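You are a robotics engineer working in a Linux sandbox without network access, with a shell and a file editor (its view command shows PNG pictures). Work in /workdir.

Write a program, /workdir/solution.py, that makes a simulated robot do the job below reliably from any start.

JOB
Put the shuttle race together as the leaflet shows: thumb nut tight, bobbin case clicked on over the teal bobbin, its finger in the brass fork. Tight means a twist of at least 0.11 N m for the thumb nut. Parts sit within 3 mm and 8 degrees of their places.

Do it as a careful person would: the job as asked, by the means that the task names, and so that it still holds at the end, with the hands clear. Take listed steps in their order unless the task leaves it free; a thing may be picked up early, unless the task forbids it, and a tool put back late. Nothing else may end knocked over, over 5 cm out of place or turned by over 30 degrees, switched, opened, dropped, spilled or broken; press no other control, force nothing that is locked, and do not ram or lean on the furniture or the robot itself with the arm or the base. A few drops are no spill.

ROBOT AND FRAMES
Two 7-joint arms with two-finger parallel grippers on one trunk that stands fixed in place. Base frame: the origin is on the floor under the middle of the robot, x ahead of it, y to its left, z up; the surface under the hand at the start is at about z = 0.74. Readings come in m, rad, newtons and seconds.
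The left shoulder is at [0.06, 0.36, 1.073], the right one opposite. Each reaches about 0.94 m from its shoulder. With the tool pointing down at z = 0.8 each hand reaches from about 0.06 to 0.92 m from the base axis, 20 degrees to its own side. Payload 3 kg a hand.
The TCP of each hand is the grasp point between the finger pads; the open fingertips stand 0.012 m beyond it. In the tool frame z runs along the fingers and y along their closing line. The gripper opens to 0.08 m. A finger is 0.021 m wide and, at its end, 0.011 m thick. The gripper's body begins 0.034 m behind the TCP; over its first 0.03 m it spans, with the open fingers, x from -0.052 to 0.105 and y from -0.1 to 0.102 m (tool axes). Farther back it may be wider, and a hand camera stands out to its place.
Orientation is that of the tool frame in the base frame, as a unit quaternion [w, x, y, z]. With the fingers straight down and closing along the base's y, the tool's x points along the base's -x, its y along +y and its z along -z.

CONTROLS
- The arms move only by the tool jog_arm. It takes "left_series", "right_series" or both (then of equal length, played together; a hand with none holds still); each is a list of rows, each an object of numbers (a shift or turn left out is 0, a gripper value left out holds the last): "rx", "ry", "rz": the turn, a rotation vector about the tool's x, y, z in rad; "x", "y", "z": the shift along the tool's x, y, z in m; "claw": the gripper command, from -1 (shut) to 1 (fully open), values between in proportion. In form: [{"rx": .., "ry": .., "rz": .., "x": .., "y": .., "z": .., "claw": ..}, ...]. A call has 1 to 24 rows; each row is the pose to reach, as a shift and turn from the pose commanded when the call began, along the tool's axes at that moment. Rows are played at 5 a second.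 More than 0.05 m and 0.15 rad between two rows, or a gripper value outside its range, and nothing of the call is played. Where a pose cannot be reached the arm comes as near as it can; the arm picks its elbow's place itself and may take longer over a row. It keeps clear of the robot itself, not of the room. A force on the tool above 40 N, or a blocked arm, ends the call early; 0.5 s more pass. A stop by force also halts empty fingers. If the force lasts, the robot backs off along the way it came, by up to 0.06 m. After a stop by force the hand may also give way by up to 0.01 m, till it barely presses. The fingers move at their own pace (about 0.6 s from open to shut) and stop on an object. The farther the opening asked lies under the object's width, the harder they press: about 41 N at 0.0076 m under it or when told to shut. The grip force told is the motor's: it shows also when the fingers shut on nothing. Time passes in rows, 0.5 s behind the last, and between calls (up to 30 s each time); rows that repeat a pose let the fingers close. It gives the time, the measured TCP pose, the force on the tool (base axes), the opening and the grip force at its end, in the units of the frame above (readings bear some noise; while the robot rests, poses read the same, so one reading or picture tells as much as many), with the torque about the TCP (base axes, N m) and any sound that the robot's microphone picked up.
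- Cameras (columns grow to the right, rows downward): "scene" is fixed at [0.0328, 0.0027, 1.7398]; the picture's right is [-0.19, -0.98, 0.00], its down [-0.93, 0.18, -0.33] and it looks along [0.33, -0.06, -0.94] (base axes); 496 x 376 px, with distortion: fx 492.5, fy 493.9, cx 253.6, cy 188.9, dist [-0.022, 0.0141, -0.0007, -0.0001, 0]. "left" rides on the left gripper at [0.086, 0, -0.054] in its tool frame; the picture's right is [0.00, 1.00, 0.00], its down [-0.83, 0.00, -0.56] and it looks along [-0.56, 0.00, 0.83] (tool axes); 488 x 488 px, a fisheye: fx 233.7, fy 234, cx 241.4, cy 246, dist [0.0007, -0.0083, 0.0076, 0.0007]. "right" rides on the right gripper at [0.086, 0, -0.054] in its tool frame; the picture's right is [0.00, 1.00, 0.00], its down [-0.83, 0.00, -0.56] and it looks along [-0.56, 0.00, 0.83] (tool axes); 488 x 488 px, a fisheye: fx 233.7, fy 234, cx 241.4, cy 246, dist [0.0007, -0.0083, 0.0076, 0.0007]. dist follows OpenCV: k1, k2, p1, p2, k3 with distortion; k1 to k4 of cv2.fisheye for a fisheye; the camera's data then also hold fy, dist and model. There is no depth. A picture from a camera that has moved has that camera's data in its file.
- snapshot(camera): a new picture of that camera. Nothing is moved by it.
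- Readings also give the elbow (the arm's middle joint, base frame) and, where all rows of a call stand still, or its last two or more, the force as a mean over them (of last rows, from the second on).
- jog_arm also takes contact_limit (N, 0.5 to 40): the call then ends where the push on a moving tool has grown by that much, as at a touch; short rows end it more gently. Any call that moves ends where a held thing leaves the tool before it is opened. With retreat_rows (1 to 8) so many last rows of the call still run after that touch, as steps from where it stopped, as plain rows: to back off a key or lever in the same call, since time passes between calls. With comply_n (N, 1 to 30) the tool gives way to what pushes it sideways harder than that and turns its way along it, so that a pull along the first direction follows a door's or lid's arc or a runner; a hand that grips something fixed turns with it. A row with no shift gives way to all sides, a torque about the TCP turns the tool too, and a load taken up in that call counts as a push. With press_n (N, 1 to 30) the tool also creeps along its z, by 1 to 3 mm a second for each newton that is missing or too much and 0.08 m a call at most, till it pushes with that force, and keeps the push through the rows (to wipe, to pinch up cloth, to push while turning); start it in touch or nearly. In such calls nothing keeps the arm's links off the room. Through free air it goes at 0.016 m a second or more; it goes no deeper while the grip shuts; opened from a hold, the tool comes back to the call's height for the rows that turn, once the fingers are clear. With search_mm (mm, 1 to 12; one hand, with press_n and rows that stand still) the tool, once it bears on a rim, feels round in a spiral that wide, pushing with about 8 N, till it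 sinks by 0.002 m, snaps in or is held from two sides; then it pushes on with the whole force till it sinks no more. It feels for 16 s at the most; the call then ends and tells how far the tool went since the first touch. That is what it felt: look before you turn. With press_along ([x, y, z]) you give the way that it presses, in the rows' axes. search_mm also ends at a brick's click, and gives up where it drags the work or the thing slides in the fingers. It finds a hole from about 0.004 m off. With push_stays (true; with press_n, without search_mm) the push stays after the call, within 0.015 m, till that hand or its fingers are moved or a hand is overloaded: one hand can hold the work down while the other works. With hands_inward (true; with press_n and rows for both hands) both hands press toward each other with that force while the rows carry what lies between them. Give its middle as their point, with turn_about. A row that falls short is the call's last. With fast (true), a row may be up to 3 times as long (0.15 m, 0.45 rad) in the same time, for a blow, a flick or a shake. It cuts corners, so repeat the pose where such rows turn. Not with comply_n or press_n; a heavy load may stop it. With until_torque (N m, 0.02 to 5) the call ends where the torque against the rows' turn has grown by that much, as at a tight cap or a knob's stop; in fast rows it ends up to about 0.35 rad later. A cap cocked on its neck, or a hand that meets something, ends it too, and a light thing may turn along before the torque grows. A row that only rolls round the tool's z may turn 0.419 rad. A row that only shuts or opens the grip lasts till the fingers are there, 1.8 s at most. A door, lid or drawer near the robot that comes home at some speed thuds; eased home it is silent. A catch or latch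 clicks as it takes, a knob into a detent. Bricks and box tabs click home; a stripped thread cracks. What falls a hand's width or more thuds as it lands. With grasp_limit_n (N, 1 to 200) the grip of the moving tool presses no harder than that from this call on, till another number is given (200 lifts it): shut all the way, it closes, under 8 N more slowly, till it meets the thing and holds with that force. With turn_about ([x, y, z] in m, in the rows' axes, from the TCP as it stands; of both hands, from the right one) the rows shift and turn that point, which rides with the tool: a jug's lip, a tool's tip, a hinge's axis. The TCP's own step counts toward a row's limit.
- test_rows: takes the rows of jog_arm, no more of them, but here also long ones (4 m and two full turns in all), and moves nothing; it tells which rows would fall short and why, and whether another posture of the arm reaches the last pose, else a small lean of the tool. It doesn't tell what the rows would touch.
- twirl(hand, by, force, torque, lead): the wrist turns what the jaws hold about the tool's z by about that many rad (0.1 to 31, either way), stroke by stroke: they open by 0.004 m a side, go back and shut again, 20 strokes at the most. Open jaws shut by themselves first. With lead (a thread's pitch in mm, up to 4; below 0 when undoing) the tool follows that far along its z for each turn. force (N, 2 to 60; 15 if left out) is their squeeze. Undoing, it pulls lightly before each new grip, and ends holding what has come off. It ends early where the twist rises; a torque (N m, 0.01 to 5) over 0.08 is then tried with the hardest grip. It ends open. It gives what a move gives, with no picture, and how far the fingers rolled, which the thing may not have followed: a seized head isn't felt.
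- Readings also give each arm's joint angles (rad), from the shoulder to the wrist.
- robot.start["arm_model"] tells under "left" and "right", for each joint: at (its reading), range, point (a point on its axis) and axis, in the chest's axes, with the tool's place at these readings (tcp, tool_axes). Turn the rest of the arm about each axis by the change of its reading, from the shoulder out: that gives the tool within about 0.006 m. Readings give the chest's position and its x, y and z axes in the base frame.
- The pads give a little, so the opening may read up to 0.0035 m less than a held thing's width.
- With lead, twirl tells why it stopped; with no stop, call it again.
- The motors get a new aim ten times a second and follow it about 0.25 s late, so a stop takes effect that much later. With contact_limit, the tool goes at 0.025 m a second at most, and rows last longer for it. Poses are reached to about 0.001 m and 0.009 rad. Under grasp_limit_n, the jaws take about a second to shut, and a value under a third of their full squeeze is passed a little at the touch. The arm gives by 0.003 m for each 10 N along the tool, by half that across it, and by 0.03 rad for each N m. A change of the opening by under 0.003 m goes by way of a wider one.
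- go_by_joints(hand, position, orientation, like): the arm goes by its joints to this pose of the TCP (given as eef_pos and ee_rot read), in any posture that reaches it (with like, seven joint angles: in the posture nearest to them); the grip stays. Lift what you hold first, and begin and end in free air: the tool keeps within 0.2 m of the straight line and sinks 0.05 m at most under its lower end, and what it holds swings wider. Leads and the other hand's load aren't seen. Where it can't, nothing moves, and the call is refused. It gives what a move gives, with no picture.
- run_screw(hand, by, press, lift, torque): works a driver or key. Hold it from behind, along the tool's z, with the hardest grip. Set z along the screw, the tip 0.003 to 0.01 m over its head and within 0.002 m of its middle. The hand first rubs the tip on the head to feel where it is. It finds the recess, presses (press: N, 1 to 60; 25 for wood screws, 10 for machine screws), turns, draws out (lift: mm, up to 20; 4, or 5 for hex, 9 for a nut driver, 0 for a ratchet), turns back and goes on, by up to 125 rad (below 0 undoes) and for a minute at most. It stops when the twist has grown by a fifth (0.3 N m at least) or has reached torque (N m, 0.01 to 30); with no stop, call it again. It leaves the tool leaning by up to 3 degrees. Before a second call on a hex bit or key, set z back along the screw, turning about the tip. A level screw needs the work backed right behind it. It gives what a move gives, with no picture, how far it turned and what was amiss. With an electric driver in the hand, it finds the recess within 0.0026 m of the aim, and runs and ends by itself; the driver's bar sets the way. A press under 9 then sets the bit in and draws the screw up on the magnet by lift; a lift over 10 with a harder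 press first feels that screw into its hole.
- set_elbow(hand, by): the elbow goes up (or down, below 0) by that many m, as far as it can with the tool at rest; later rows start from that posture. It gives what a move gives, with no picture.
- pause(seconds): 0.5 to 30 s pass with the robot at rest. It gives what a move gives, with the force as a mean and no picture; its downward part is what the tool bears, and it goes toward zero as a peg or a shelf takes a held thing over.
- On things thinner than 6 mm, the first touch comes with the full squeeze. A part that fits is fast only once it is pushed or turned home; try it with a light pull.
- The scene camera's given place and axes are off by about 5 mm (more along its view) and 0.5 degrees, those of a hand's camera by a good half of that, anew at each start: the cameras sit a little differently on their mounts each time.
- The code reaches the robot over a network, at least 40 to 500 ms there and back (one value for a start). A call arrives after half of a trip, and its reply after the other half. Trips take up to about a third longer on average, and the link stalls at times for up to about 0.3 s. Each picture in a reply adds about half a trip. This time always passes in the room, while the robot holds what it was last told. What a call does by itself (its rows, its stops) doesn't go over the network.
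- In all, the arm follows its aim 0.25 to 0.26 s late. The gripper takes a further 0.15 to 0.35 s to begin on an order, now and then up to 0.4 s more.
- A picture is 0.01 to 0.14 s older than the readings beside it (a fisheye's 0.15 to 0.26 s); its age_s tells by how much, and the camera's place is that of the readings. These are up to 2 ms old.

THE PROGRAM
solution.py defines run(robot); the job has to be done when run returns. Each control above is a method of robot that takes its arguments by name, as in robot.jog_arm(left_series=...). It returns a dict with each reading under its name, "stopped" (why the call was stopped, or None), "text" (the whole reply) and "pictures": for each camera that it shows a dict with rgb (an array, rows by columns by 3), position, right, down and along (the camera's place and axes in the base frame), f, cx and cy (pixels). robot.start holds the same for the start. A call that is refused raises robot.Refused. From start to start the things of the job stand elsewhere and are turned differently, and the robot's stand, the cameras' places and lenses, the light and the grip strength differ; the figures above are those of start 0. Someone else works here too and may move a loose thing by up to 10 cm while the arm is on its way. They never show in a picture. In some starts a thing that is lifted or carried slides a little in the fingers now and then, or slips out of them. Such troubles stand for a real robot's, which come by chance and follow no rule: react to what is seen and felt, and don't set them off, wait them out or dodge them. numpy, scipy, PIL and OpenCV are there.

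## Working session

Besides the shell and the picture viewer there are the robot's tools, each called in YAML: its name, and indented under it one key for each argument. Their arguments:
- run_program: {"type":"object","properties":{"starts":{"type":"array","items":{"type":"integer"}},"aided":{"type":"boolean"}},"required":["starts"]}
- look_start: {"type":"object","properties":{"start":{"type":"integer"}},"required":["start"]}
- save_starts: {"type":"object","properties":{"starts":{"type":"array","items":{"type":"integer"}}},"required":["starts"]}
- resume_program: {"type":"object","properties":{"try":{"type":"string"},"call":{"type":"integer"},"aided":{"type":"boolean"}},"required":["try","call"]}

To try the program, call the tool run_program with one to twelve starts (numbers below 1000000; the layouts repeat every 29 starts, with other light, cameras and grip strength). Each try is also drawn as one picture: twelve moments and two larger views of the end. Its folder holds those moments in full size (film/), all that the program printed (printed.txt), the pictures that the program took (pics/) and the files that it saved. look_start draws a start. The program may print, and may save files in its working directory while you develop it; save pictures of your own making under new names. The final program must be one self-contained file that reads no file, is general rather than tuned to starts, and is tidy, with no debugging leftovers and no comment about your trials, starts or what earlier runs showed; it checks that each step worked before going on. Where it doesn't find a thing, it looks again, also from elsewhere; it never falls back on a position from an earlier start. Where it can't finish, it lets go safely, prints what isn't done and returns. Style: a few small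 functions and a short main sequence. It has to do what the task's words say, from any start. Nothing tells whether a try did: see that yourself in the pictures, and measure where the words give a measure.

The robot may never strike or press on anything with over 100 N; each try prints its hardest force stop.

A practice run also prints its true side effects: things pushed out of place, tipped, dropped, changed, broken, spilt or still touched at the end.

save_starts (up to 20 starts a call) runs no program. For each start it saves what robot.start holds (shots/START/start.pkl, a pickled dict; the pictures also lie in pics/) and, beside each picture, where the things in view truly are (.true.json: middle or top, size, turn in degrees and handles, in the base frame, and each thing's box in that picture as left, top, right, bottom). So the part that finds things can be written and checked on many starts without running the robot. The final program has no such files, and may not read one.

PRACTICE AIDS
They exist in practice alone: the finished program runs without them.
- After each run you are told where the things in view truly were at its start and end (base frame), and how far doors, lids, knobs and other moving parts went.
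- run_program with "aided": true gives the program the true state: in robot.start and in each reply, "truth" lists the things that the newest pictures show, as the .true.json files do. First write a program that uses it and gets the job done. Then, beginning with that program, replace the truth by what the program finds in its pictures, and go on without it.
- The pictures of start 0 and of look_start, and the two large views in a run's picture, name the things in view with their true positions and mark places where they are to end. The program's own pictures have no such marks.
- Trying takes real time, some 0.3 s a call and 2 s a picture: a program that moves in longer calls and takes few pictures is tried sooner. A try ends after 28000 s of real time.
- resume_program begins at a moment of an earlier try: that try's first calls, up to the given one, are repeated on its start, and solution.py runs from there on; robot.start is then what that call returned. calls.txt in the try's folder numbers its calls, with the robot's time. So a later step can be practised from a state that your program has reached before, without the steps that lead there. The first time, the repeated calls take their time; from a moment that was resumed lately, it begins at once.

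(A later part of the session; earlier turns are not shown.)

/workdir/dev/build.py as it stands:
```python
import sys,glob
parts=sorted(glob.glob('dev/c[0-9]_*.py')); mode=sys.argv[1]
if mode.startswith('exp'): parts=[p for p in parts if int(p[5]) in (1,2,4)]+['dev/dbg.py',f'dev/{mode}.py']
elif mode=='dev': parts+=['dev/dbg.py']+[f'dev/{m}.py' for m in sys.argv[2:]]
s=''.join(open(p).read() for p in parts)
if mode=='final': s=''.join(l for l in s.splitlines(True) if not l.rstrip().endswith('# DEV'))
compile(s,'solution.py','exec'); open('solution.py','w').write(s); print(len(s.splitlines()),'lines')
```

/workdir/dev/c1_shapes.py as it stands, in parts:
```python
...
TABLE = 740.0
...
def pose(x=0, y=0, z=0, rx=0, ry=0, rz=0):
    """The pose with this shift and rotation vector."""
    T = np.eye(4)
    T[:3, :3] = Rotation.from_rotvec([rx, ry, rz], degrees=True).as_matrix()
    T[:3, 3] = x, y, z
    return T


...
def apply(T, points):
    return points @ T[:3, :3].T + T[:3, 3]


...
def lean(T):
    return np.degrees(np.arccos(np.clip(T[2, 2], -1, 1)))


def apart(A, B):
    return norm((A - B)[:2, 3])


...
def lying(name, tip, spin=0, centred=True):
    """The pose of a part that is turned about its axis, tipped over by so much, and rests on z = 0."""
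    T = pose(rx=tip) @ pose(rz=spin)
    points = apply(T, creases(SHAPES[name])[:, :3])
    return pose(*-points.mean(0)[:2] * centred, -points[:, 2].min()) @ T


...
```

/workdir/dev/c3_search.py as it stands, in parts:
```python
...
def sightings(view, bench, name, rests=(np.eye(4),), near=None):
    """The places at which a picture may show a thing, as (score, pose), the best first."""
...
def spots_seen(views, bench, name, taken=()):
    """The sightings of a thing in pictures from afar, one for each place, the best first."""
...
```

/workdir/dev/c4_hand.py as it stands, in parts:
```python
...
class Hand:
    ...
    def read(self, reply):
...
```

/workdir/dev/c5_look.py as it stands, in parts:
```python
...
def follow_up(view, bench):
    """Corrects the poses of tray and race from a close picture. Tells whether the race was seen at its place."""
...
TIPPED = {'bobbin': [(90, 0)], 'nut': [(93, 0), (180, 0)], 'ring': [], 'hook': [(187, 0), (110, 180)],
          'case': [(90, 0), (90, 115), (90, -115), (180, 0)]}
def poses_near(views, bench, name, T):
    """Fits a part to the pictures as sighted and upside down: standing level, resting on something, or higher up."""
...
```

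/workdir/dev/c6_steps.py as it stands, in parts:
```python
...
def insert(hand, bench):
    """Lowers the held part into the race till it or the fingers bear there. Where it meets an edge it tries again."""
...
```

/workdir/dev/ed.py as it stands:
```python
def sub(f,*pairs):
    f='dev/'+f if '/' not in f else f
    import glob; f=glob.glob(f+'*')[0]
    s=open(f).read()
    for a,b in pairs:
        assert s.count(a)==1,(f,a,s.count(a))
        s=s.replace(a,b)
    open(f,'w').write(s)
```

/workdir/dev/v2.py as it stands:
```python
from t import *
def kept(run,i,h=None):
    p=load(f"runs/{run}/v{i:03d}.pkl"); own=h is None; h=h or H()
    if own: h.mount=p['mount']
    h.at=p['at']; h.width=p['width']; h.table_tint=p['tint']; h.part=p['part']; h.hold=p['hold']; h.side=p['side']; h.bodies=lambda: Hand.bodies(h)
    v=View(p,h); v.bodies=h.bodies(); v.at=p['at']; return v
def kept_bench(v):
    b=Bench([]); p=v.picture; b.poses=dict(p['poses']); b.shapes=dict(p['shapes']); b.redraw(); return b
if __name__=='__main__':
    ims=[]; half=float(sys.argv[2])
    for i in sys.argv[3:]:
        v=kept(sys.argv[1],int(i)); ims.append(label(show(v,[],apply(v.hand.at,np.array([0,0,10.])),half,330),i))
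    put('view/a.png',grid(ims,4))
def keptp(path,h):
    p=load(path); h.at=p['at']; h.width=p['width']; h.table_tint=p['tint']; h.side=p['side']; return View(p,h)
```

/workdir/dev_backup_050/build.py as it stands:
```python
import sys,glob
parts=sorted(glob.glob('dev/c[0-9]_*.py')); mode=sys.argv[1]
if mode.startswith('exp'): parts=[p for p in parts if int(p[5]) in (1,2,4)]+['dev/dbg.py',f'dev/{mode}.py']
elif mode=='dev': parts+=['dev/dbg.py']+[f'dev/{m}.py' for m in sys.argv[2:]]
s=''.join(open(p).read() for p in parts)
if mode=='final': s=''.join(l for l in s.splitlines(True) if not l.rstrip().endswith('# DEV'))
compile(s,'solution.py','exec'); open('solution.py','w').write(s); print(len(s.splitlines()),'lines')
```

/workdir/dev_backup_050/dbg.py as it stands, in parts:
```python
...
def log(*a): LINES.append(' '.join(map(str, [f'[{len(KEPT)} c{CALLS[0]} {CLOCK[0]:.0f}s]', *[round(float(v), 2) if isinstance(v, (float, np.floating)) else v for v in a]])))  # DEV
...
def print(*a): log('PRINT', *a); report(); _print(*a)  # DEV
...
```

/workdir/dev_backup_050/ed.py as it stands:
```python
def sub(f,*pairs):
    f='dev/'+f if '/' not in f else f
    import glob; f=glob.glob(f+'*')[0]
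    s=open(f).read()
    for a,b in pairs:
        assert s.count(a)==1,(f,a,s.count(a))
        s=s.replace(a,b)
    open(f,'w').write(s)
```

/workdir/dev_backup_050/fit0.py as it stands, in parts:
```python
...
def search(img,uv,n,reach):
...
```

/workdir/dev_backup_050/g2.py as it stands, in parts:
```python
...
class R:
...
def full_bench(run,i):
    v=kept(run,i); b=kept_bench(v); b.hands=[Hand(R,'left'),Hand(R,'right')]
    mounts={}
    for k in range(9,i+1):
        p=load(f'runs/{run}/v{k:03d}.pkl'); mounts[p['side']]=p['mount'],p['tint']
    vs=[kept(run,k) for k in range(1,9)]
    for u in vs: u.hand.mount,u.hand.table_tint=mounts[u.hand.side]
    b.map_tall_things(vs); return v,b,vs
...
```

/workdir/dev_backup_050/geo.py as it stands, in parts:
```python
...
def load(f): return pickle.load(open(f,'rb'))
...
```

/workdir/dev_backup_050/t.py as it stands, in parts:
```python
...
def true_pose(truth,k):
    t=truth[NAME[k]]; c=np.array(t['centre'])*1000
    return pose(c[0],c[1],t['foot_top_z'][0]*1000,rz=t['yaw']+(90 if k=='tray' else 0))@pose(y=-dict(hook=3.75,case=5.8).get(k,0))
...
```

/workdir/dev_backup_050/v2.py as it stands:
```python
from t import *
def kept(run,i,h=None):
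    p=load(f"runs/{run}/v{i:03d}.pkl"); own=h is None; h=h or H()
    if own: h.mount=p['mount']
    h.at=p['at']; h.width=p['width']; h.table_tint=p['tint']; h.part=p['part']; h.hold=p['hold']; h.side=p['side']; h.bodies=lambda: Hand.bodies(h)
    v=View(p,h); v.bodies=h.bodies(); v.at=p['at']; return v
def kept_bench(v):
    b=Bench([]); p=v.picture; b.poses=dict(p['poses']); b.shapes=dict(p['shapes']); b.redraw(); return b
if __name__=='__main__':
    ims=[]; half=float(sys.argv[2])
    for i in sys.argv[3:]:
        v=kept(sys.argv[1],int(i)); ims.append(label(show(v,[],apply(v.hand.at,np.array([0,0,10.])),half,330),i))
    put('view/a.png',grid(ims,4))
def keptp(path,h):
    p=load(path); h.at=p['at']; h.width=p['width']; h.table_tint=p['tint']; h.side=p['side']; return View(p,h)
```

```bash
cd /workdir; grep -v "follow" runs/051_start8/log.txt | cut -c1-230 | sed -n 1,110p
```

```text
[8 c31 53s] tray 0.52 [-1.1  0.5 -0.   0.1  0.   0. ]
[9 c35 71s] race right 0.71 [-0.4 -0.3 -0.8  0.1  0.1  0. ]
[10 c38 76s] race right 0.7 [-0.6 -0.7 -1.   0.1  0.1  0. ]
[10 c40 83s]   SHORT right [404.5  90.5 820.8] 73.8 [ 0.79  0.47  0.12  2.15 -0.1   0.53 -2.01] : row 1
[10 c40 83s]   elbow [ 0.17  0.63  0.73  2.11 -0.69  0.66 -1.62] [ 0.79  0.47  0.12  2.15 -0.1   0.53 -2.01] [-0.2  0.4  0.2] 1.9 
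[11 c43 86s] race right 0.74 [ 0.8 -0.6 -1.1  0.1  0.3  0. ]
[12 c47 92s] mount [-0.29  1.07 -0.45] [-0.78  1.5  -0.17  0.23  0.04  0.32] 0.62 [ 0.2 -0.3  0.  -0.2  0.   0. ]
[13 c51 106s] race left 0.6 [-0.5 -1.8 -0.4 -0.1  0.3  0. ]
[14 c54 111s] race left 0.61 [ 0.8 -1.6 -0.7 -0.1  0.2  0. ]
[14 c56 118s]   SHORT left [555.8  80.2 821.5] 75.7 [ 0.65  0.47 -0.13  2.14  0.12  0.53  0.45] : row 1
[14 c56 118s]   elbow [ 1.11  0.56 -0.58  2.12  0.55  0.61  0.17] [ 0.65  0.47 -0.13  2.14  0.12  0.53  0.45] [0.2 0.  0. ] 1.8 
[15 c59 121s] race left 0.57 [ 1.   1.  -0.6 -0.1  0.1  0. ]
[16 c62 125s] mount [-1.21 -0.55 -1.02] [-0.95 -0.49 -1.01  0.01 -0.16  0.07] 0.54 [ 0.  -0.3 -0.  -0.3  0.   0. ]
[16 c62 125s] tray 0.63 [-1.   0.4 -0.   0.   0.   0. ]
[16 c62 125s] stock ('hook', array([-0.5, -2.1])) ('bobbin', array([ 0.5, -0.9])) ('ring', array([-1. ,  0.8])) ('nut', array([-1. ,  0.1])) ('case', array([-0.8, -0.1]))
[18 c68 147s] inspect left hook [(0.46, 0), (0.46, 0), (0.45, 2), (0.45, 2), (0.44, 2)] [-0.2 -0.7 -0.   1.5  0.   0. ]
[18 c68 147s] located hook [-0.2 -0.7  0.   1.4  0.   0. ]
[18 c68 147s] sits hook [-119.06  -36.23  -22.     82.63    0.  ] ('true', array([-118.5,  -36.1,    0. ,   81. ]), 0)
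[18 c68 147s] grip left hook [  0.    6.1  18.5 180. ] 17.4 cost 0.45 0.01 roll 90.54 lean 0.0
[19 c72 153s] hover hook 0.47 [-0.22  0.3   0.25 -0.12  0.26 -0.55]
[20 c78 164s] in hand hook 0.33 [ 0.44  0.03 -0.6   0.31  0.57  3.49] 16.9 [-0.4 -0.1  0.6 -2.1  0.6  0. ]
[20 c78 164s] gripped hook short -0.2 width 16.9 17.4 13.5
[20 c80 170s]   jog stopped in row 5 (left hand): the held thing left the tool; the commanded pose is now the measured one [-87.54  28.71   7.3   -0.22  -0.23 -57.83] {'contact_limit': 8} at [522.     0.9  801.9   -0.12  -0.23 -18
[20 c80 170s] PRINT Looking again: stopped in row 5 (left hand): the held thing left the tool; the commanded pose is now the measured one.
[22 c89 183s] inspect left hook [(0.18, 0), (0.16, 0), (0.15, 22), (0.13, 26), (0.12, 5)] [  4.9  -4.5  -0.  156.5   0.   40. ]
[22 c89 183s] inspect left hook [(0.25, 157), (0.22, 165), (0.18, 0), (0.16, 0), (0.15, 22)] [ -0.1   2.1  16.9 179.4 157.5  40. ]
[25 c99 199s] inspect left hook [(0.15, 0), (0.13, 12), (0.13, 12), (0.1, 0), (0.09, 30)] [-50.6  55.6  21.8  83.7   0.   40. ]
[25 c99 199s] inspect left hook [(0.15, 0), (0.13, 12), (0.13, 12), (0.12, 159), (0.1, 0)] [-50.6  55.6  21.8  83.7   0.   40. ]
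[27 c105 208s] inspect left hook [(0.1, 0), (0.1, 0), (0.1, 5), (0.09, 13), (0.09, 11)] [-165.    99.9    0.   147.     0.    40. ]
[27 c105 208s] inspect left hook [(0.1, 167), (0.1, 0), (0.1, 0), (0.1, 5), (0.09, 13)] [-160.4  109.    15.   -42.5  167.    40. ]
[29 c111 218s] inspect left hook [(0.02, 0), (-0.01, 3), (-0.01, 1), (-0.03, 177), (-0.04, 171)] [ 11.7 -52.9  -0.   -6.2   0.   40. ]
[29 c111 218s] inspect left hook [(0.06, 121), (0.04, 110), (0.02, 0), (-0.01, 3), (-0.01, 1)] [ -1.3 -16.8  18.  -15.7 121.3  40. ]
[31 c118 230s] inspect left hook [(0.17, 1), (0.16, 169), (0.15, 0), (0.14, 11), (0.14, 0)] [-234.1 -303.8   -2.7  126.6    0.9   40. ]
[31 c118 230s] inspect left hook [(0.19, 174), (0.17, 1), (0.16, 172), (0.16, 169), (0.15, 0)] [-235.5 -298.5   17.2  -48.3  173.6   40. ]
[32 c125 253s]   SHORT right [ 655.3 -172.3  899.4] -59.75 [ 0.48  0.45 -0.19  1.93  0.12  0.78  0.18] : row 1
[32 c125 253s]   elbow [ 0.74  0.49 -0.46  1.92  0.3   0.8   0.06] [ 0.48  0.45 -0.19  1.93  0.12  0.78  0.18] [-0.1  0.  -0.5] 1.5 
[33 c127 254s] inspect right hook [(0.16, 19), (0.14, 0), (0.13, 0), (0.12, 17), (0.12, 14)] [ 109.1 -210.2   -4.  -132.4   19.2   40. ]
[33 c127 254s] inspect right hook [(0.17, 164), (0.16, 106), (0.16, 19), (0.15, 162), (0.14, 154)] [ 103.1 -174.9   19.    89.1  163.9   40. ]
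[33 c130 268s]   SHORT left [616.6 104.2 902.3] -74.93 [ 0.66  0.42 -0.24  1.97  0.14  0.77 -2.18] : row 1
[33 c130 268s]   elbow [ 0.89  0.46 -0.49  1.97  0.29  0.79 -2.29] [ 0.66  0.42 -0.24  1.97  0.14  0.77 -2.18] [ 0.   0.5 -0.2] 1.5 
[34 c134 277s]   SHORT left [676.6 137.7 901.2] 39.87 [ 0.65  0.55 -0.34  1.79  0.23  0.84 -0.23] : row 1
[34 c134 277s]   elbow [ 0.78  0.58 -0.49  1.78  0.34  0.87 -0.3 ] [ 0.65  0.55 -0.34  1.79  0.23  0.84 -0.23] [ 0.2 -0.1 -0.2] 1.4 
[35 c136 278s] inspect left hook [(0.11, 0), (0.1, 0), (0.09, 158), (0.08, 9), (0.08, 14)] [116.4  90.3   0.  -48.5   0.   40. ]
[35 c136 278s] inspect left hook [(0.11, 0), (0.11, 172), (0.1, 0), (0.09, 164), (0.09, 158)] [116.4  90.3   0.  -48.5   0.   40. ]
[37 c143 290s] inspect left hook [(0.17, 0), (0.14, 9), (0.13, 6), (0.13, 165), (0.08, 2)] [-50.7  55.7  21.8  82.8   0.   40. ]
[37 c143 290s] inspect left hook [(0.19, 159), (0.17, 0), (0.14, 9), (0.13, 6), (0.13, 165)] [-53.5  57.3  34.3  71.4 159.1  40. ]
[37 c145 297s]   SHORT left [ 607.   339.2 1025.9] 47.29 [ 0.52  0.05 -0.49  2.13  0.03  0.97  0.02] : row 1
[37 c145 297s]   elbow [ 0.52  0.06 -0.49  2.13  0.03  0.97  0.02] [ 0.52  0.05 -0.49  2.13  0.03  0.97  0.02] [-0.1 -0.5  0.1] 1.2 
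[40 c155 312s]   SHORT left [395.2 340.4 902.3] 48.22 [ 0.56 -0.27 -0.54  2.8  -0.19  0.76  0.19] : row 1
[40 c155 312s]   elbow [ 0.56 -0.27 -0.54  2.8  -0.19  0.76  0.19] [ 0.56 -0.27 -0.54  2.8  -0.19  0.76  0.19] [ 0.1 -0.3  0. ] 1.3 
[45 c171 339s] tray 0.63 [-1.1  0.3 -0.  -0.   0.   0. ]
[47 c178 361s] inspect right hook [(0.23, 165), (0.15, 3), (0.14, 0), (0.13, 8), (0.12, 1)] [-53.3  54.5  35.9  80.4 164.7  40. ]
[47 c178 361s] inspect right hook [(0.34, 165), (0.23, 165), (0.15, 3), (0.14, 0), (0.13, 8)] [-52.9  53.6  34.1  76.8 164.7  40. ]
[47 c178 361s] located hook [-52.9  53.6  34.1  76.8 164.7  40. ]
[47 c178 361s] sits hook [ -0.86   1.86  12.13 -17.02 164.68] ('true', array([-66.3, -36.8,   0. ,  96. ]), 40)
[47 c178 361s] turn up hook 60.72 [  1.02   6.04  -7.25   4.92 -12.03  44.27] 35.37 115.32 tilts 28.0 52.0
[48 c182 371s] hover hook 0.08 [-0.68  0.43  0.    0.03  0.01  0.22]
[48 c182 371s] PRINT Looking again: the hook is no longer there.
[50 c189 381s] inspect right hook [(0.28, 163), (0.26, 159), (0.23, 167), (0.18, 0), (0.13, 12)] [-52.7  53.   34.   79.  162.5  40. ]
[50 c189 381s] inspect right hook [(0.3, 162), (0.28, 163), (0.26, 159), (0.23, 167), (0.18, 0)] [-52.8  52.9  33.9  78.  161.6  40. ]
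[50 c189 381s] located hook [-52.8  52.9  33.9  78.  161.6  40. ]
[50 c189 381s] sits hook [ -1.47   1.64  11.89 -16.29 161.61] ('true', array([-66.3, -36.8,   0. ,  96. ]), 40)
[50 c189 381s] turn up hook 70.55 [ -1.48   3.36  -5.96 -16.14  52.73  31.4 ] 35.09 97.61 tilts 36.0 28.0
[51 c192 389s] hover hook 0.49 [ 0.07  0.14 -0.02 -0.    0.02 -0.28]
[51 c194 395s] PRINT Looking again: a finger met something beside the hook.
[53 c201 404s] inspect right hook [(0.21, 159), (0.17, 163), (0.17, 158), (0.15, 0), (0.14, 10)] [-52.4  52.6  35.1  80.6 159.5  40. ]
[53 c201 404s] inspect right hook [(0.3, 163), (0.21, 159), (0.17, 163), (0.17, 158), (0.15, 0)] [-52.2  52.9  34.2  96.9 163.   40. ]
[53 c201 404s] located hook [-52.2  52.9  34.2  96.9 163.   40. ]
[53 c201 404s] sits hook [ -1.56   1.32  12.16 -16.38 163.05] ('true', array([-66.3, -36.8,   0. ,  96. ]), 40)
[53 c201 404s] turn up hook 67.01 [ 7.3   5.02 -6.98 -8.44 -0.56 18.18] 35.07 128.3 tilts 14.0 52.0
[53 c203 412s]   SHORT right [476.5  62.2 801.8] 7.79 [ 0.53  0.56  0.25  2.14  0.23  0.33 -1.2 ] : row 1
[53 c203 412s]   elbow [ 0.33  0.59  0.42  2.15 -0.05  0.32 -1.  ] [ 0.53  0.56  0.25  2.14  0.23  0.33 -1.2 ] [-0.5  0.5 -0.5] 1.5 
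[54 c206 415s] hover hook 0.1 [ 2.56 -0.54  0.05  0.04 -0.02  2.23]
[54 c206 415s] PRINT Looking again: the hook is no longer there.
[56 c214 427s] inspect right hook [(0.21, 0), (0.2, 3), (0.18, 163), (0.18, 4), (0.14, 153)] [-50.9  55.3  21.8  83.4   0.   40. ]
[56 c214 427s] inspect right hook [(0.21, 0), (0.2, 3), (0.18, 163), (0.18, 4), (0.14, 153)] [-50.9  55.3  21.8  83.4   0.   40. ]
[59 c224 443s] inspect right hook [(0.26, 169), (0.25, 0), (0.24, 2), (0.21, 170), (0.2, 29)] [  0.4   7.3  16.1 172.6 169.   40. ]
[59 c224 443s] inspect right hook [(0.3, 175), (0.26, 169), (0.25, 0), (0.24, 2), (0.21, 137)] [ -0.8   5.   17.6 172.3 175.3  40. ]
[61 c231 458s] inspect right hook [(0.19, 0), (0.18, 0), (0.18, 9), (0.18, 12), (0.18, 169)] [ 101.4   -7.6    0.  -131.5    0.    40. ]
[61 c231 458s] inspect right hook [(0.23, 170), (0.21, 165), (0.2, 107), (0.2, 107), (0.19, 0)] [105.3 -44.1  16.2  89.9 169.7  40. ]
[63 c239 470s] inspect right hook [(0.03, 0), (-0.0, 3), (-0.0, 2), (-0.02, 177), (-0.02, 170)] [ 12.1 -52.8   0.   -6.1   0.   40. ]
[63 c239 470s] inspect right hook [(0.11, 111), (0.07, 121), (0.03, 0), (-0.0, 3), (-0.0, 2)] [ -3.8 -19.7  26.4  -3.4 110.5  40. ]
[65 c247 490s] inspect left hook [(0.15, 9), (0.15, 5), (0.14, 0), (0.13, 173), (0.12, 9)] [-235.4 -301.7    6.6  127.9    8.8   40. ]
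[65 c247 490s] inspect left hook [(0.19, 170), (0.17, 170), (0.15, 9), (0.15, 177), (0.15, 5)] [-235.2 -298.5   17.1  -47.9  169.6   40. ]
[65 c251 506s]   SHORT right [ 593.8 -133.7  861.3] 74.94 [ 0.83  0.45 -0.43  2.1   0.3   0.66 -2.3 ] : row 1
[65 c251 506s]   elbow [ 0.96  0.48 -0.56  2.1   0.4   0.68 -2.37] [ 0.83  0.45 -0.43  2.1   0.3   0.66 -2.3 ] [0.5 0.1 0.4] 1.4 
[66 c255 515s]   SHORT right [ 655.4 -171.5  901. ] -59.7 [ 0.77  0.49 -0.49  1.92  0.31  0.81  0.06] : row 1
[66 c255 515s]   elbow [ 1.03  0.6  -0.79  1.9   0.55  0.87 -0.09] [ 0.77  0.49 -0.49  1.92  0.31  0.81  0.06] [ 0.4  0.4 -0.1] 1.6 
[67 c257 517s] inspect right hook [(0.15, 171), (0.15, 22), (0.14, 0), (0.14, 21), (0.13, 0)] [ 101.9 -178.9   17.7  124.2  171.    40. ]
[67 c257 517s] inspect right hook [(0.17, 166), (0.15, 121), (0.15, 171), (0.15, 107), (0.15, 158)] [ 103.  -174.6   18.1   91.3  166.5   40. ]
[67 c259 525s]   SHORT right [ 419.9 -359.1 1380. ] -45.37 [ 0.54 -0.51 -0.33  1.73 -0.17  1.9   0.2 ] : row 1
[67 c259 525s]   elbow [ 0.72 -0.55 -0.43  1.72 -0.24  1.91  0.27] [ 0.54 -0.51 -0.33  1.73 -0.17  1.9   0.2 ] [0.1 0.5 0. ] 1.4 
[67 c261 531s]   SHORT left [616.6 103.6 900.8] -74.88 [ 0.82  0.44 -0.41  1.97  0.25  0.78 -2.26] : row 1
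[67 c261 531s]   elbow [ 0.82  0.45 -0.41  1.97  0.25  0.78 -2.26] [ 0.82  0.44 -0.41  1.97  0.25  0.78 -2.26] [0.2 0.3 0.4] 1.1 
[68 c265 540s]   SHORT left [677.6 137.7 900.9] 39.84 [ 0.69  0.56 -0.39  1.78  0.27  0.85 -0.26] : row 1
[68 c265 540s]   elbow [ 0.94  0.65 -0.68  1.76  0.5   0.91 -0.4 ] [ 0.69  0.56 -0.39  1.78  0.27  0.85 -0.26] [-0.9 -0.2  0.1] 1.7 
[69 c267 541s] inspect left hook [(0.11, 0), (0.1, 0), (0.1, 8), (0.09, 2), (0.08, 11)] [115.9  90.1  -0.  -50.4   0.   40. ]
[69 c267 541s] inspect left hook [(0.11, 0), (0.1, 0), (0.1, 8), (0.09, 2), (0.08, 11)] [115.9  90.1  -0.  -50.4   0.   40. ]
[71 c274 552s] inspect left hook [(0.14, 7), (0.14, 5), (0.11, 163), (0.1, 6), (0.09, 28)] [-52.7  56.2  25.7  76.    6.8  40. ]
[71 c274 552s] inspect left hook [(0.14, 7), (0.14, 5), (0.11, 163), (0.1, 6), (0.09, 28)] [-52.7  56.2  25.7  76.    6.8  40. ]
[71 c276 560s]   SHORT left [ 606.   338.  1027.3] 47.42 [ 0.64  0.05 -0.6   2.13  0.03  0.96  0.02] : row 1
[71 c276 560s]   elbow [ 0.64  0.05 -0.6   2.13  0.03  0.96  0.02] [ 0.64  0.05 -0.6   2.13  0.03  0.96  0.02] [ 0.1 -0.1  0.5] 1.1 
[72 c280 566s]   SHORT left [ 605.8  110.6 1026.3] 69.67 [ 0.86  0.22 -0.45  1.93  0.11  1.02  0.36] : row 1
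[72 c280 566s]   elbow [ 0.86  0.22 -0.45  1.93  0.11  1.02  0.36] [ 0.86  0.22 -0.45  1.93  0.11  1.02  0.36] [-0.1  0.  -0.1] 1.3 
[74 c288 578s]   SHORT left [395.2 340.1 902. ] 48.41 [ 0.63 -0.28 -0.62  2.8  -0.21  0.76  0.21] : row 1
[74 c288 578s]   elbow [ 0.63 -0.28 -0.62  2.79 -0.21  0.76  0.21] [ 0.63 -0.28 -0.62  2.8  -0.21  0.76  0.21] [-0.1  0.   0. ] 1.2 
[75 c293 589s]   SHORT right [ 606.3 -339.2 1026.4] -47.41 [ 0.5   0.05 -0.46  2.13  0.02  0.96  0.02] : row 1
[75 c293 589s]   elbow [ 0.49  0.05 -0.46  2.13  0.02  0.96  0.02] [ 0.5   0.05 -0.46  2.13  0.02  0.96  0.02] [-0.1  0.2  0.2] 1.2 
[78 c304 606s]   SHORT right [ 395.7 -340.1  902.6] -48.27 [ 0.53 -0.26 -0.51  2.8  -0.17  0.76  0.18] : row 1
[78 c304 606s]   elbow [ 0.53 -0.26 -0.51  2.8  -0.17  0.76  0.18] [ 0.53 -0.26 -0.51  2.8  -0.17  0.76  0.18] [ 0.1  0.3 -0.1] 1.2 
```

```bash
cd /workdir; cat dev/t.py | head -60; cat dev/s1.py; python3 dev/v2.py 051_start8 70 21 22 58 59
```

```text
import sys,glob,pickle,time; sys.path.insert(0,'dev')
for f in sorted(glob.glob('dev/c[0-9]_*.py')): exec(compile(open(f).read(),f,'exec'))
from geo import load,put,grid,gam
NAME=dict(race='shuttle race',hook='shuttle hook',ring='race ring',case='bobbin case',nut='thumb nut',bobbin='teal bobbin',tray='shuttle parts tray')
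class H:
    def __init__(s): s.mount=np.eye(4)
def true_pose(truth,k):
    t=truth[NAME[k]]; c=np.array(t['centre'])*1000
    return pose(c[0],c[1],t['foot_top_z'][0]*1000,rz=t['yaw']+(90 if k=='tray' else 0))@pose(y=-dict(hook=3.75,case=5.8).get(k,0))
def show(view,bodies,c,half,n=330,dots=True):
    a=c-view.eye; D=norm(a); a/=D; r=view.given[:3,0]; ex=-r+(r@a)*a; ex/=norm(ex); ey=np.cross(a,ex)
    g=((np.arange(n)+.5)/n*2-1)*half
    im=gam(cv2.remap(view.picture['rgb'],view.pixels(c+g[None,:,None]*ex+g[:,None,None]*ey).astype(np.float32),None,cv2.INTER_CUBIC),0.75).copy()
    for i,(S,T) in enumerate(bodies if dots else []):
        W=apply(T,visible_edges(S,T,view.eye,bodies[:i]+bodies[i+1:])[:,:3])-view.eye; W=W*(D/(W@a))[:,None]
        for x,y in zip(W@ex,W@ey): cv2.circle(im,(int((x/half+1)*n/2*16-8),int((y/half+1)*n/2*16-8)),12,(255,0,0),-1,cv2.LINE_AA,4)
    return im
def label(im,s):
    cv2.putText(im,s,(3,12),0,0.42,(0,0,0),3,cv2.LINE_AA); cv2.putText(im,s,(3,12),0,0.42,(255,255,0),1,cv2.LINE_AA); return im
np.set_printoptions(precision=2,suppress=True,linewidth=160)
def mk(p,h=None):
    h=h or H(); R=np.eye(4); R[:3,:3]=p['R']; R[:3,3]=p['position']*1000-p['R']@CAMERA; h.at=R; h.side=p['side']; return View(p,h)
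def rect(view,T,hx,hy,res):
    X,Y=np.meshgrid(np.arange(hx,-hx,-res)-res/2,np.arange(hy,-hy,-res)-res/2,indexing='ij')
    return cv2.remap(view.picture['rgb'],view.pixels(apply(T,np.stack([X,Y,0*X],-1))).astype(np.float32),None,cv2.INTER_CUBIC)
def start_data(s):
    ps=[load(f'data/{s}/survey{k}.pkl') for k in range(8)]; tr={}; hs=dict(left=H(),right=H())
    for p in ps: tr.update(p['truth'])
    vs=[mk(p,hs[p['side']]) for p in ps]; g=level_grid((520,0),(70,450),6)
    for h in hs.values(): h.table_tint=np.median(np.vstack([sample(v.tint,v.pixels(g))[v.sharpness(g)>0.03] for v in vs if v.hand is h]),0)
    return vs,tr,hs
def true_ground(tr):
    T=true_pose(tr,'tray')
    def ground(P):
        q=apply(inv(T),P); return TABLE+6*((abs(q[...,0])<95)&(abs(q[...,1])<115))+9*(np.hypot(q[...,0]-44,q[...,1]-48)<22)
    return ground
log=lambda *a:None; err=lambda *a:None; tell=lambda *a:''; CLOCK=[0,None]; TRUTH={}
import re,glob,collections,numpy as np
S=collections.defaultdict(list)
for f in sorted(glob.glob('runs/04[3-9]*/log.txt')+glob.glob('runs/05*/log.txt')):
    L=open(f).read().split('\n')
    for i,l in enumerate(L):
        m=re.search(r'inspect (\w+) (\w+) \[\(([-\d.]+), (\d+)\).*\] \[(.*)\]',l)
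        if m:
            e=np.array(m[5].split(),float)
            if len(e)<6: continue
            right=np.hypot(*e[:2])<3 and abs(e[4]-e[5])<12
            nxt=' '.join(L[i+1:i+4]); s=re.search(r'sits \w+ \[(.*?)\]',nxt); seat=s and np.hypot(*np.array(s[1].split(),float)[:2])<4
            S[m[2],'right' if right else 'wrong',bool(seat)].append(float(m[3]))
for k in sorted(S): v=sorted(S[k]); print(k,len(v),v[:14] if k[1]=='right' else v[-14:], np.median(v))
```

View /workdir/view/a.png

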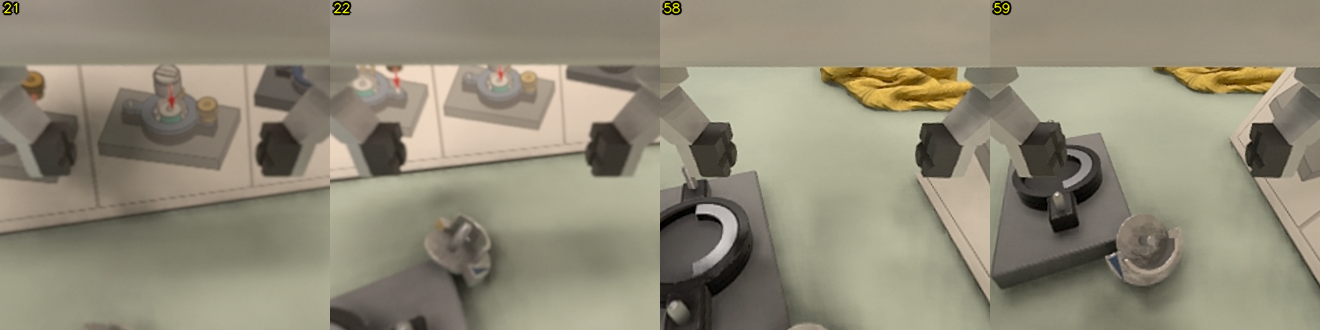

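```bash
cd /workdir; cat dev/g2.py | head -30; cat > dev/k1.py <<'E'
from v2 import *
from g2 import full_bench
def pair(run,i):
    v=kept(run,i); w=kept(run,i+1,v.hand); return [v,w]
if __name__=='__main__':
  for run,i in ('051_start8',21),('051_start8',58),('051_start8',46),('051_start8',49):
    views=pair(run,i); b=kept_bench(views[0]); name='hook'
    for v in views:
        v.hand.at=v.at; follow_up(v,b)
    spot=pose(*apply(views[0].at,np.array([65,0,0.]))[:2],TABLE)
    for ways in [(187,0),(110,180)],[(40,s) for s in (0,90,180,270)],[(35,s) for s in (0,60,120,180,240,300)]:
        t=time.time(); res=[]
        rests=[lying(name,*w) for w in ways]
        S=sightings(views[0],b,name,rests,spot)[:1+2*len(rests)]
        for sc,T in S:
            res+=[(s,lean(R),sc,*(R[:3,3]-true_pose(views[1].picture['truth'],name)[:3,3])) for R,s in poses_near(views,b,name,T)]
        print(run,i,len(ways),round(time.time()-t,1)); print(np.array(sorted(res,reverse=True)[:4]))
E
python3 dev/k1.py
```

```text
from v2 import *
import sys,t
class R:
    start={f'{s}_{k}':v for s in('left','right') for k,v in dict(ee_rot=[0,0,1,0],eef_pos=[.5,0,1],gripper_width=.08).items()}
    start.update({'left_joint angles':[0]*7,'right_joint angles':[0]*7,'text':''})
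t.CLOCK=[0,None]; t.log=lambda *a:None
def full_bench(run,i):
    v=kept(run,i); b=kept_bench(v); b.hands=[Hand(R,'left'),Hand(R,'right')]
    mounts={}
    for k in range(9,i+1):
        p=load(f'runs/{run}/v{k:03d}.pkl'); mounts[p['side']]=p['mount'],p['tint']
    vs=[kept(run,k) for k in range(1,9)]
    for u in vs: u.hand.mount,u.hand.table_tint=mounts[u.hand.side]
    b.map_tall_things(vs); return v,b,vs
def mosaic(vs,c,half,res):
    g=level_grid(c,half,res)[::-1,::-1]; w=np.array([u.sharpness(g) for u in vs]); im=np.array([sample(u.picture['rgb'],u.pixels(g)) for u in vs])
    return g,np.take_along_axis(im,w.argmax(0)[None,...,None],0)[0]
if __name__=='__main__':
    v,b,vs=full_bench(sys.argv[1],int(sys.argv[2])); name=sys.argv[3]
    T=b.poses.pop(name) if name in b.poses else true_pose(v.picture['truth'],name); b.redraw()
    g,im=mosaic(vs,(580,-50),(330,620),1); im=gam(im,0.7).copy(); tall=b.read(b.tall,g)-TABLE
    for lv,col in (1,(255,0,0)),(40,(255,255,0)),(80,(0,255,255)):
        m=(tall>lv).astype(np.uint8); im[(m-cv2.erode(m,np.ones((3,3))))>0]=col
    put('view/a.png',im)
    for h in b.hands:
        rows=[]
        for G,w,c,f in grips(name):
            P=apply(T@G,hull(w+8)); n=len(BODY)
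            rows.append((c+h.strain(T@G)+b.overlap(P), c,h.strain(T@G),b.overlap(P[:n]),b.overlap(P[n:]),h.roll(T@G),lean(T@G@DOWN),w,*G[:3,3]))
        print(h.side); print(np.array(sorted(rows)[:6]).round(1)); print(np.array(sorted([r for r in rows if r[4]<1])[:6]).round(1))
051_start8 21 2 0.6
[[  0.23 160.77   0.39  -0.41   1.72  18.23]
 [  0.11 136.5    0.39   1.03   1.01  28.67]
 [  0.09 111.71   0.25   7.31   5.7   29.82]
 [  0.08 165.44   0.27 -24.33  14.22  39.01]]
051_start8 21 4 1.1
[[ 0.32 40.95  0.41 -1.46  4.33 14.34]
 [ 0.23 35.88  0.41 -0.44  4.66 11.94]
 [ 0.14 25.62  0.34 -0.65 -3.01  6.35]
 [ 0.14 40.72  0.36 -1.83  4.17 15.92]]
051_start8 21 6 1.6
[[ 0.34 41.8   0.44 -1.32  4.43 13.79]
 [ 0.21 35.24  0.44 -0.51  4.77 11.95]
 [ 0.17 40.44  0.32 -1.32  4.31 16.75]
 [ 0.16 26.28  0.32  0.37  4.39 10.39]]
051_start8 58 2 0.6
[[  0.29 174.46   0.44  -0.81   4.98  18.25]
 [  0.18 134.63   0.44   2.21   2.07  27.79]
 [  0.14 136.87   0.31   0.7    1.76  32.89]
 [  0.12 177.54   0.21   2.03  -9.44  16.1 ]]
051_start8 58 4 1.1
[[ 0.55 39.07  0.54 -1.01  4.32 13.71]
 [ 0.34 37.15  0.36 -0.6   4.28 13.35]
 [ 0.31 32.19  0.54 -1.04  4.81 12.19]
 [ 0.29 27.35  0.36 -0.38  5.37  9.35]]
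051_start8 58 6 1.0
[[ 0.53 38.23  0.54 -1.    4.24 13.84]
 [ 0.41 37.98  0.34 -0.78  4.29 13.51]
 [ 0.32 33.29  0.33 -0.63  4.72 12.76]
 [ 0.32 32.28  0.54 -1.    4.86 12.03]]
051_start8 46 2 0.5
[[  0.34 164.44   0.55 -52.83  53.5   34.17]
 [  0.07 165.22   0.55 -55.62  52.17  43.23]
 [  0.07 173.39   0.31 -37.68  28.48  36.97]
 [  0.06 170.9    0.28 -50.77  83.26  35.02]]
051_start8 46 4 1.1
[[  0.17  18.65   0.41 -51.07  54.86  23.52]
 [  0.11  25.08   0.41 -54.37  53.    33.37]
 [  0.09  16.02   0.3  -28.28  22.94  31.41]
 [  0.08  21.49   0.34 -26.95  21.94  31.2 ]]
051_start8 46 6 1.6
[[  0.14  12.97   0.42 -51.6   54.11  22.63]
 [  0.14  18.62   0.37 -51.78  54.63  25.  ]
 [  0.09  21.57   0.42 -53.96  53.18  32.04]
 [  0.09   7.01   0.33 -52.53  46.53  28.  ]]
051_start8 49 2 0.5
[[  0.3  161.89   0.6  -52.8   52.98  33.9 ]
 [  0.08 160.54   0.6  -55.74  51.3   43.57]
 [  0.08 179.34   0.28 -24.68  25.22  29.44]
 [  0.08 152.07   0.28 -26.99  23.22  42.97]]
051_start8 49 4 1.1
[[  0.09  18.87   0.33 -28.82  22.49  33.24]
 [  0.08  21.56   0.44 -52.27  53.14  27.61]
 [  0.08   8.52   0.36 -50.43  46.34  28.3 ]
 [  0.07  15.29   0.34 -28.19  21.38  29.06]]
051_start8 49 6 1.6
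[[  0.14  13.36   0.4  -51.13  54.27  22.04]
 [  0.12  11.3    0.35 -51.97  54.11  25.71]
 [  0.11  23.22   0.4  -53.47  52.82  31.38]
 [  0.09   7.65   0.38 -51.6   53.96  26.31]]
```

```bash
cd /workdir; cat > dev/s4.py <<'E'
import re,glob,collections,numpy as np
S=collections.defaultdict(list)
for f in sorted(glob.glob('runs/03[5-9]*/log.txt')+glob.glob('runs/04*/log.txt')+glob.glob('runs/05*/log.txt')):
    L=open(f).read().split('\n')
    for i,l in enumerate(L):
        m=re.search(r'inspect (\w+) (\w+) \[\(([-\d.]+), (\d+)\).*\] \[(.*)\]',l)
        if m and int(m[4])>30:
            e=np.array(m[5].split(),float)
            if len(e)<6: continue
            right=np.hypot(*e[:2])<14 and abs(e[4]-e[5])<15
            S[m[2],'right' if right else 'wrong'].append((float(m[3]),int(m[4])))
for k in sorted(S): v=sorted(S[k]); print(k,len(v),v[:20] if k[1]=='right' else v[-12:])
E
python3 dev/s4.py; grep -h "^\[.*sits" runs/04[3-9]*/log.txt runs/05*/log.txt | awk '{print $5, $NF}' | tr -d ')' | awk '$2>3' | sort | uniq -c | sort -k2,2 -k3,3n | awk '{printf "%s %s x%s; ", $2,$3,$1}'
```

```text
('bobbin', 'wrong') 16 [(0.17, 91), (0.18, 81), (0.19, 71), (0.19, 84), (0.2, 37), (0.2, 37), (0.2, 91), (0.21, 75), (0.23, 80), (0.23, 82), (0.24, 85), (0.31, 85)]
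('case', 'right') 3 [(0.35, 91), (0.39, 89), (0.4, 88)]
('case', 'wrong') 3 [(0.15, 93), (0.17, 84), (0.32, 73)]
('hook', 'right') 4 [(0.37, 31), (0.37, 31), (0.37, 37), (0.37, 37)]
('hook', 'wrong') 49 [(0.25, 157), (0.25, 169), (0.26, 169), (0.27, 159), (0.28, 163), (0.3, 162), (0.3, 163), (0.3, 175), (0.31, 160), (0.33, 163), (0.34, 165), (0.37, 162)]
('nut', 'wrong') 87 [(0.34, 89), (0.34, 92), (0.34, 93), (0.34, 96), (0.34, 97), (0.34, 97), (0.34, 97), (0.34, 97), (0.35, 86), (0.35, 86), (0.35, 92), (0.38, 90)]
bobbin 180 x3; case 4 x3; case 5 x2; case 29 x1; case 90 x3; hook 19 x1; hook 31 x2; hook 40 x6; ring 4 x2; ring 5 x3; ring 7 x2; ring 9 x1; ring 15 x1; ring 16 x3; ring 19 x3; 
```

```bash
cd /workdir; cat > dev/k2.py <<'E'
from v2 import *
from g2 import full_bench
run=sys.argv[1]; name=sys.argv[3]
v,b,vs=full_bench(run,int(sys.argv[2])); print(follow_up(v,b)); tr=true_pose(v.picture['truth'],name)
for sc,T in spots_seen([v],b,name): print(round(sc,2),(T-tr)[:3,3])
print('leaning')
for sc,T in sightings(v,b,name,[lying(name,*w) for w in TIPPED[name]+[(38,s) for s in (0,90,180,270)]])[:8]: print(round(sc,2),(T-tr)[:3,3],lean(T))
E
python3 dev/k2.py 051_start8 23 hook; python3 - <<'E'
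import sys; sys.path.insert(0,'/workdir/dev')
import os; os.chdir('/workdir')
from v2 import *
for i in 20,21,23:
    p=load(f'runs/051_start8/v{i:03d}.pkl'); print(i,p['at'][:3,3],true_pose(p['truth'],'hook')[:3,3],true_pose(p['truth'],'race')[:3,3])
E
```

```text
True
0.45 [-48.81  55.78  21.8 ]
0.44 [-161.38  109.98    0.  ]
0.31 [113.78 -71.37   0.  ]
0.31 [109.61  -6.75   0.  ]
0.31 [ 99.18 -29.68   0.  ]
0.28 [113.78  97.47   0.  ]
0.28 [103.35  66.21   0.  ]
0.28 [ 5.38 -4.67  0.  ]
leaning
0.46 [111.29 -72.12  16.7 ] 173.00000000000009
0.45 [-41.19  49.59  30.29] 37.99999999999999
0.43 [116.91 -68.78  12.92] 37.99999999999998
0.43 [-49.52  51.56  30.29] 37.99999999999999
0.42 [-48.57  58.79  34.69] 37.99999999999999
0.42 [-46.05  57.85  34.69] 37.99999999999999
0.42 [-43.28  49.52  34.69] 37.99999999999998
0.4 [116.54 -75.31   8.49] 37.99999999999999
20 [543.1 -33.3 758.1] [542.67 -27.26 740.  ] [479.  80. 740.]
21 [586.9  -7.1 811.2] [530.72  24.52 740.  ] [479.  80. 740.]
23 [523.7   7.1 946. ] [530.72  24.52 740.  ] [479.  80. 740.]
```

```bash
cd /workdir; python3 - <<'E'
import sys; sys.path.insert(0,'dev')
from ed import sub
sub('c5',
("""# The ways in which a part can lie other than upright: how far it is tipped, and how it is turned about its axis.
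TIPPED = {'bobbin': [(90, 0)], 'nut': [(93, 0), (180, 0)], 'ring': [], 'hook': [(187, 0), (110, 180)],
          'case': [(90, 0), (90, 115), (90, -115), (180, 0)]}
""","""# The ways in which a part can lie other than upright: how far it is tipped, and how it is turned about its axis.
LEANING = [(38, spin) for spin in (0, 90, 180, 270)]
TIPPED = {'bobbin': [(38, 0), (90, 0)], 'nut': [(38, 0), (93, 0), (180, 0)], 'ring': LEANING,
          'hook': LEANING + [(187, 0), (110, 180)], 'case': LEANING + [(90, 0), (90, 115), (90, -115), (180, 0)]}
"""),
("def inspect(bench, name, spot):","def inspect(bench, name, spot, again=True):"),
("""    if support < (0.28 if apart(T, seat) < 3 else 0.41 if name == 'nut' else 0.35):
        return None
""","""    if again and 0.25 < support < 0.45 and apart(T, spot) > 15:
        return inspect(bench, name, T, again=False)
    easily_mistaken = name == 'nut' or apart(T, seat) < 15 and lean(T) > 30
    if support < (0.28 if apart(T, seat) < 3 and lean(T) < 10 else 0.41 if easily_mistaken else 0.35):
        return None
"""),
("spots_seen([view], bench, name, [last])[:2]]","spots_seen([view], bench, name, [last])[:3]]"),
)
E
python3 dev/build.py dev
```

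```text
1204 lines
```

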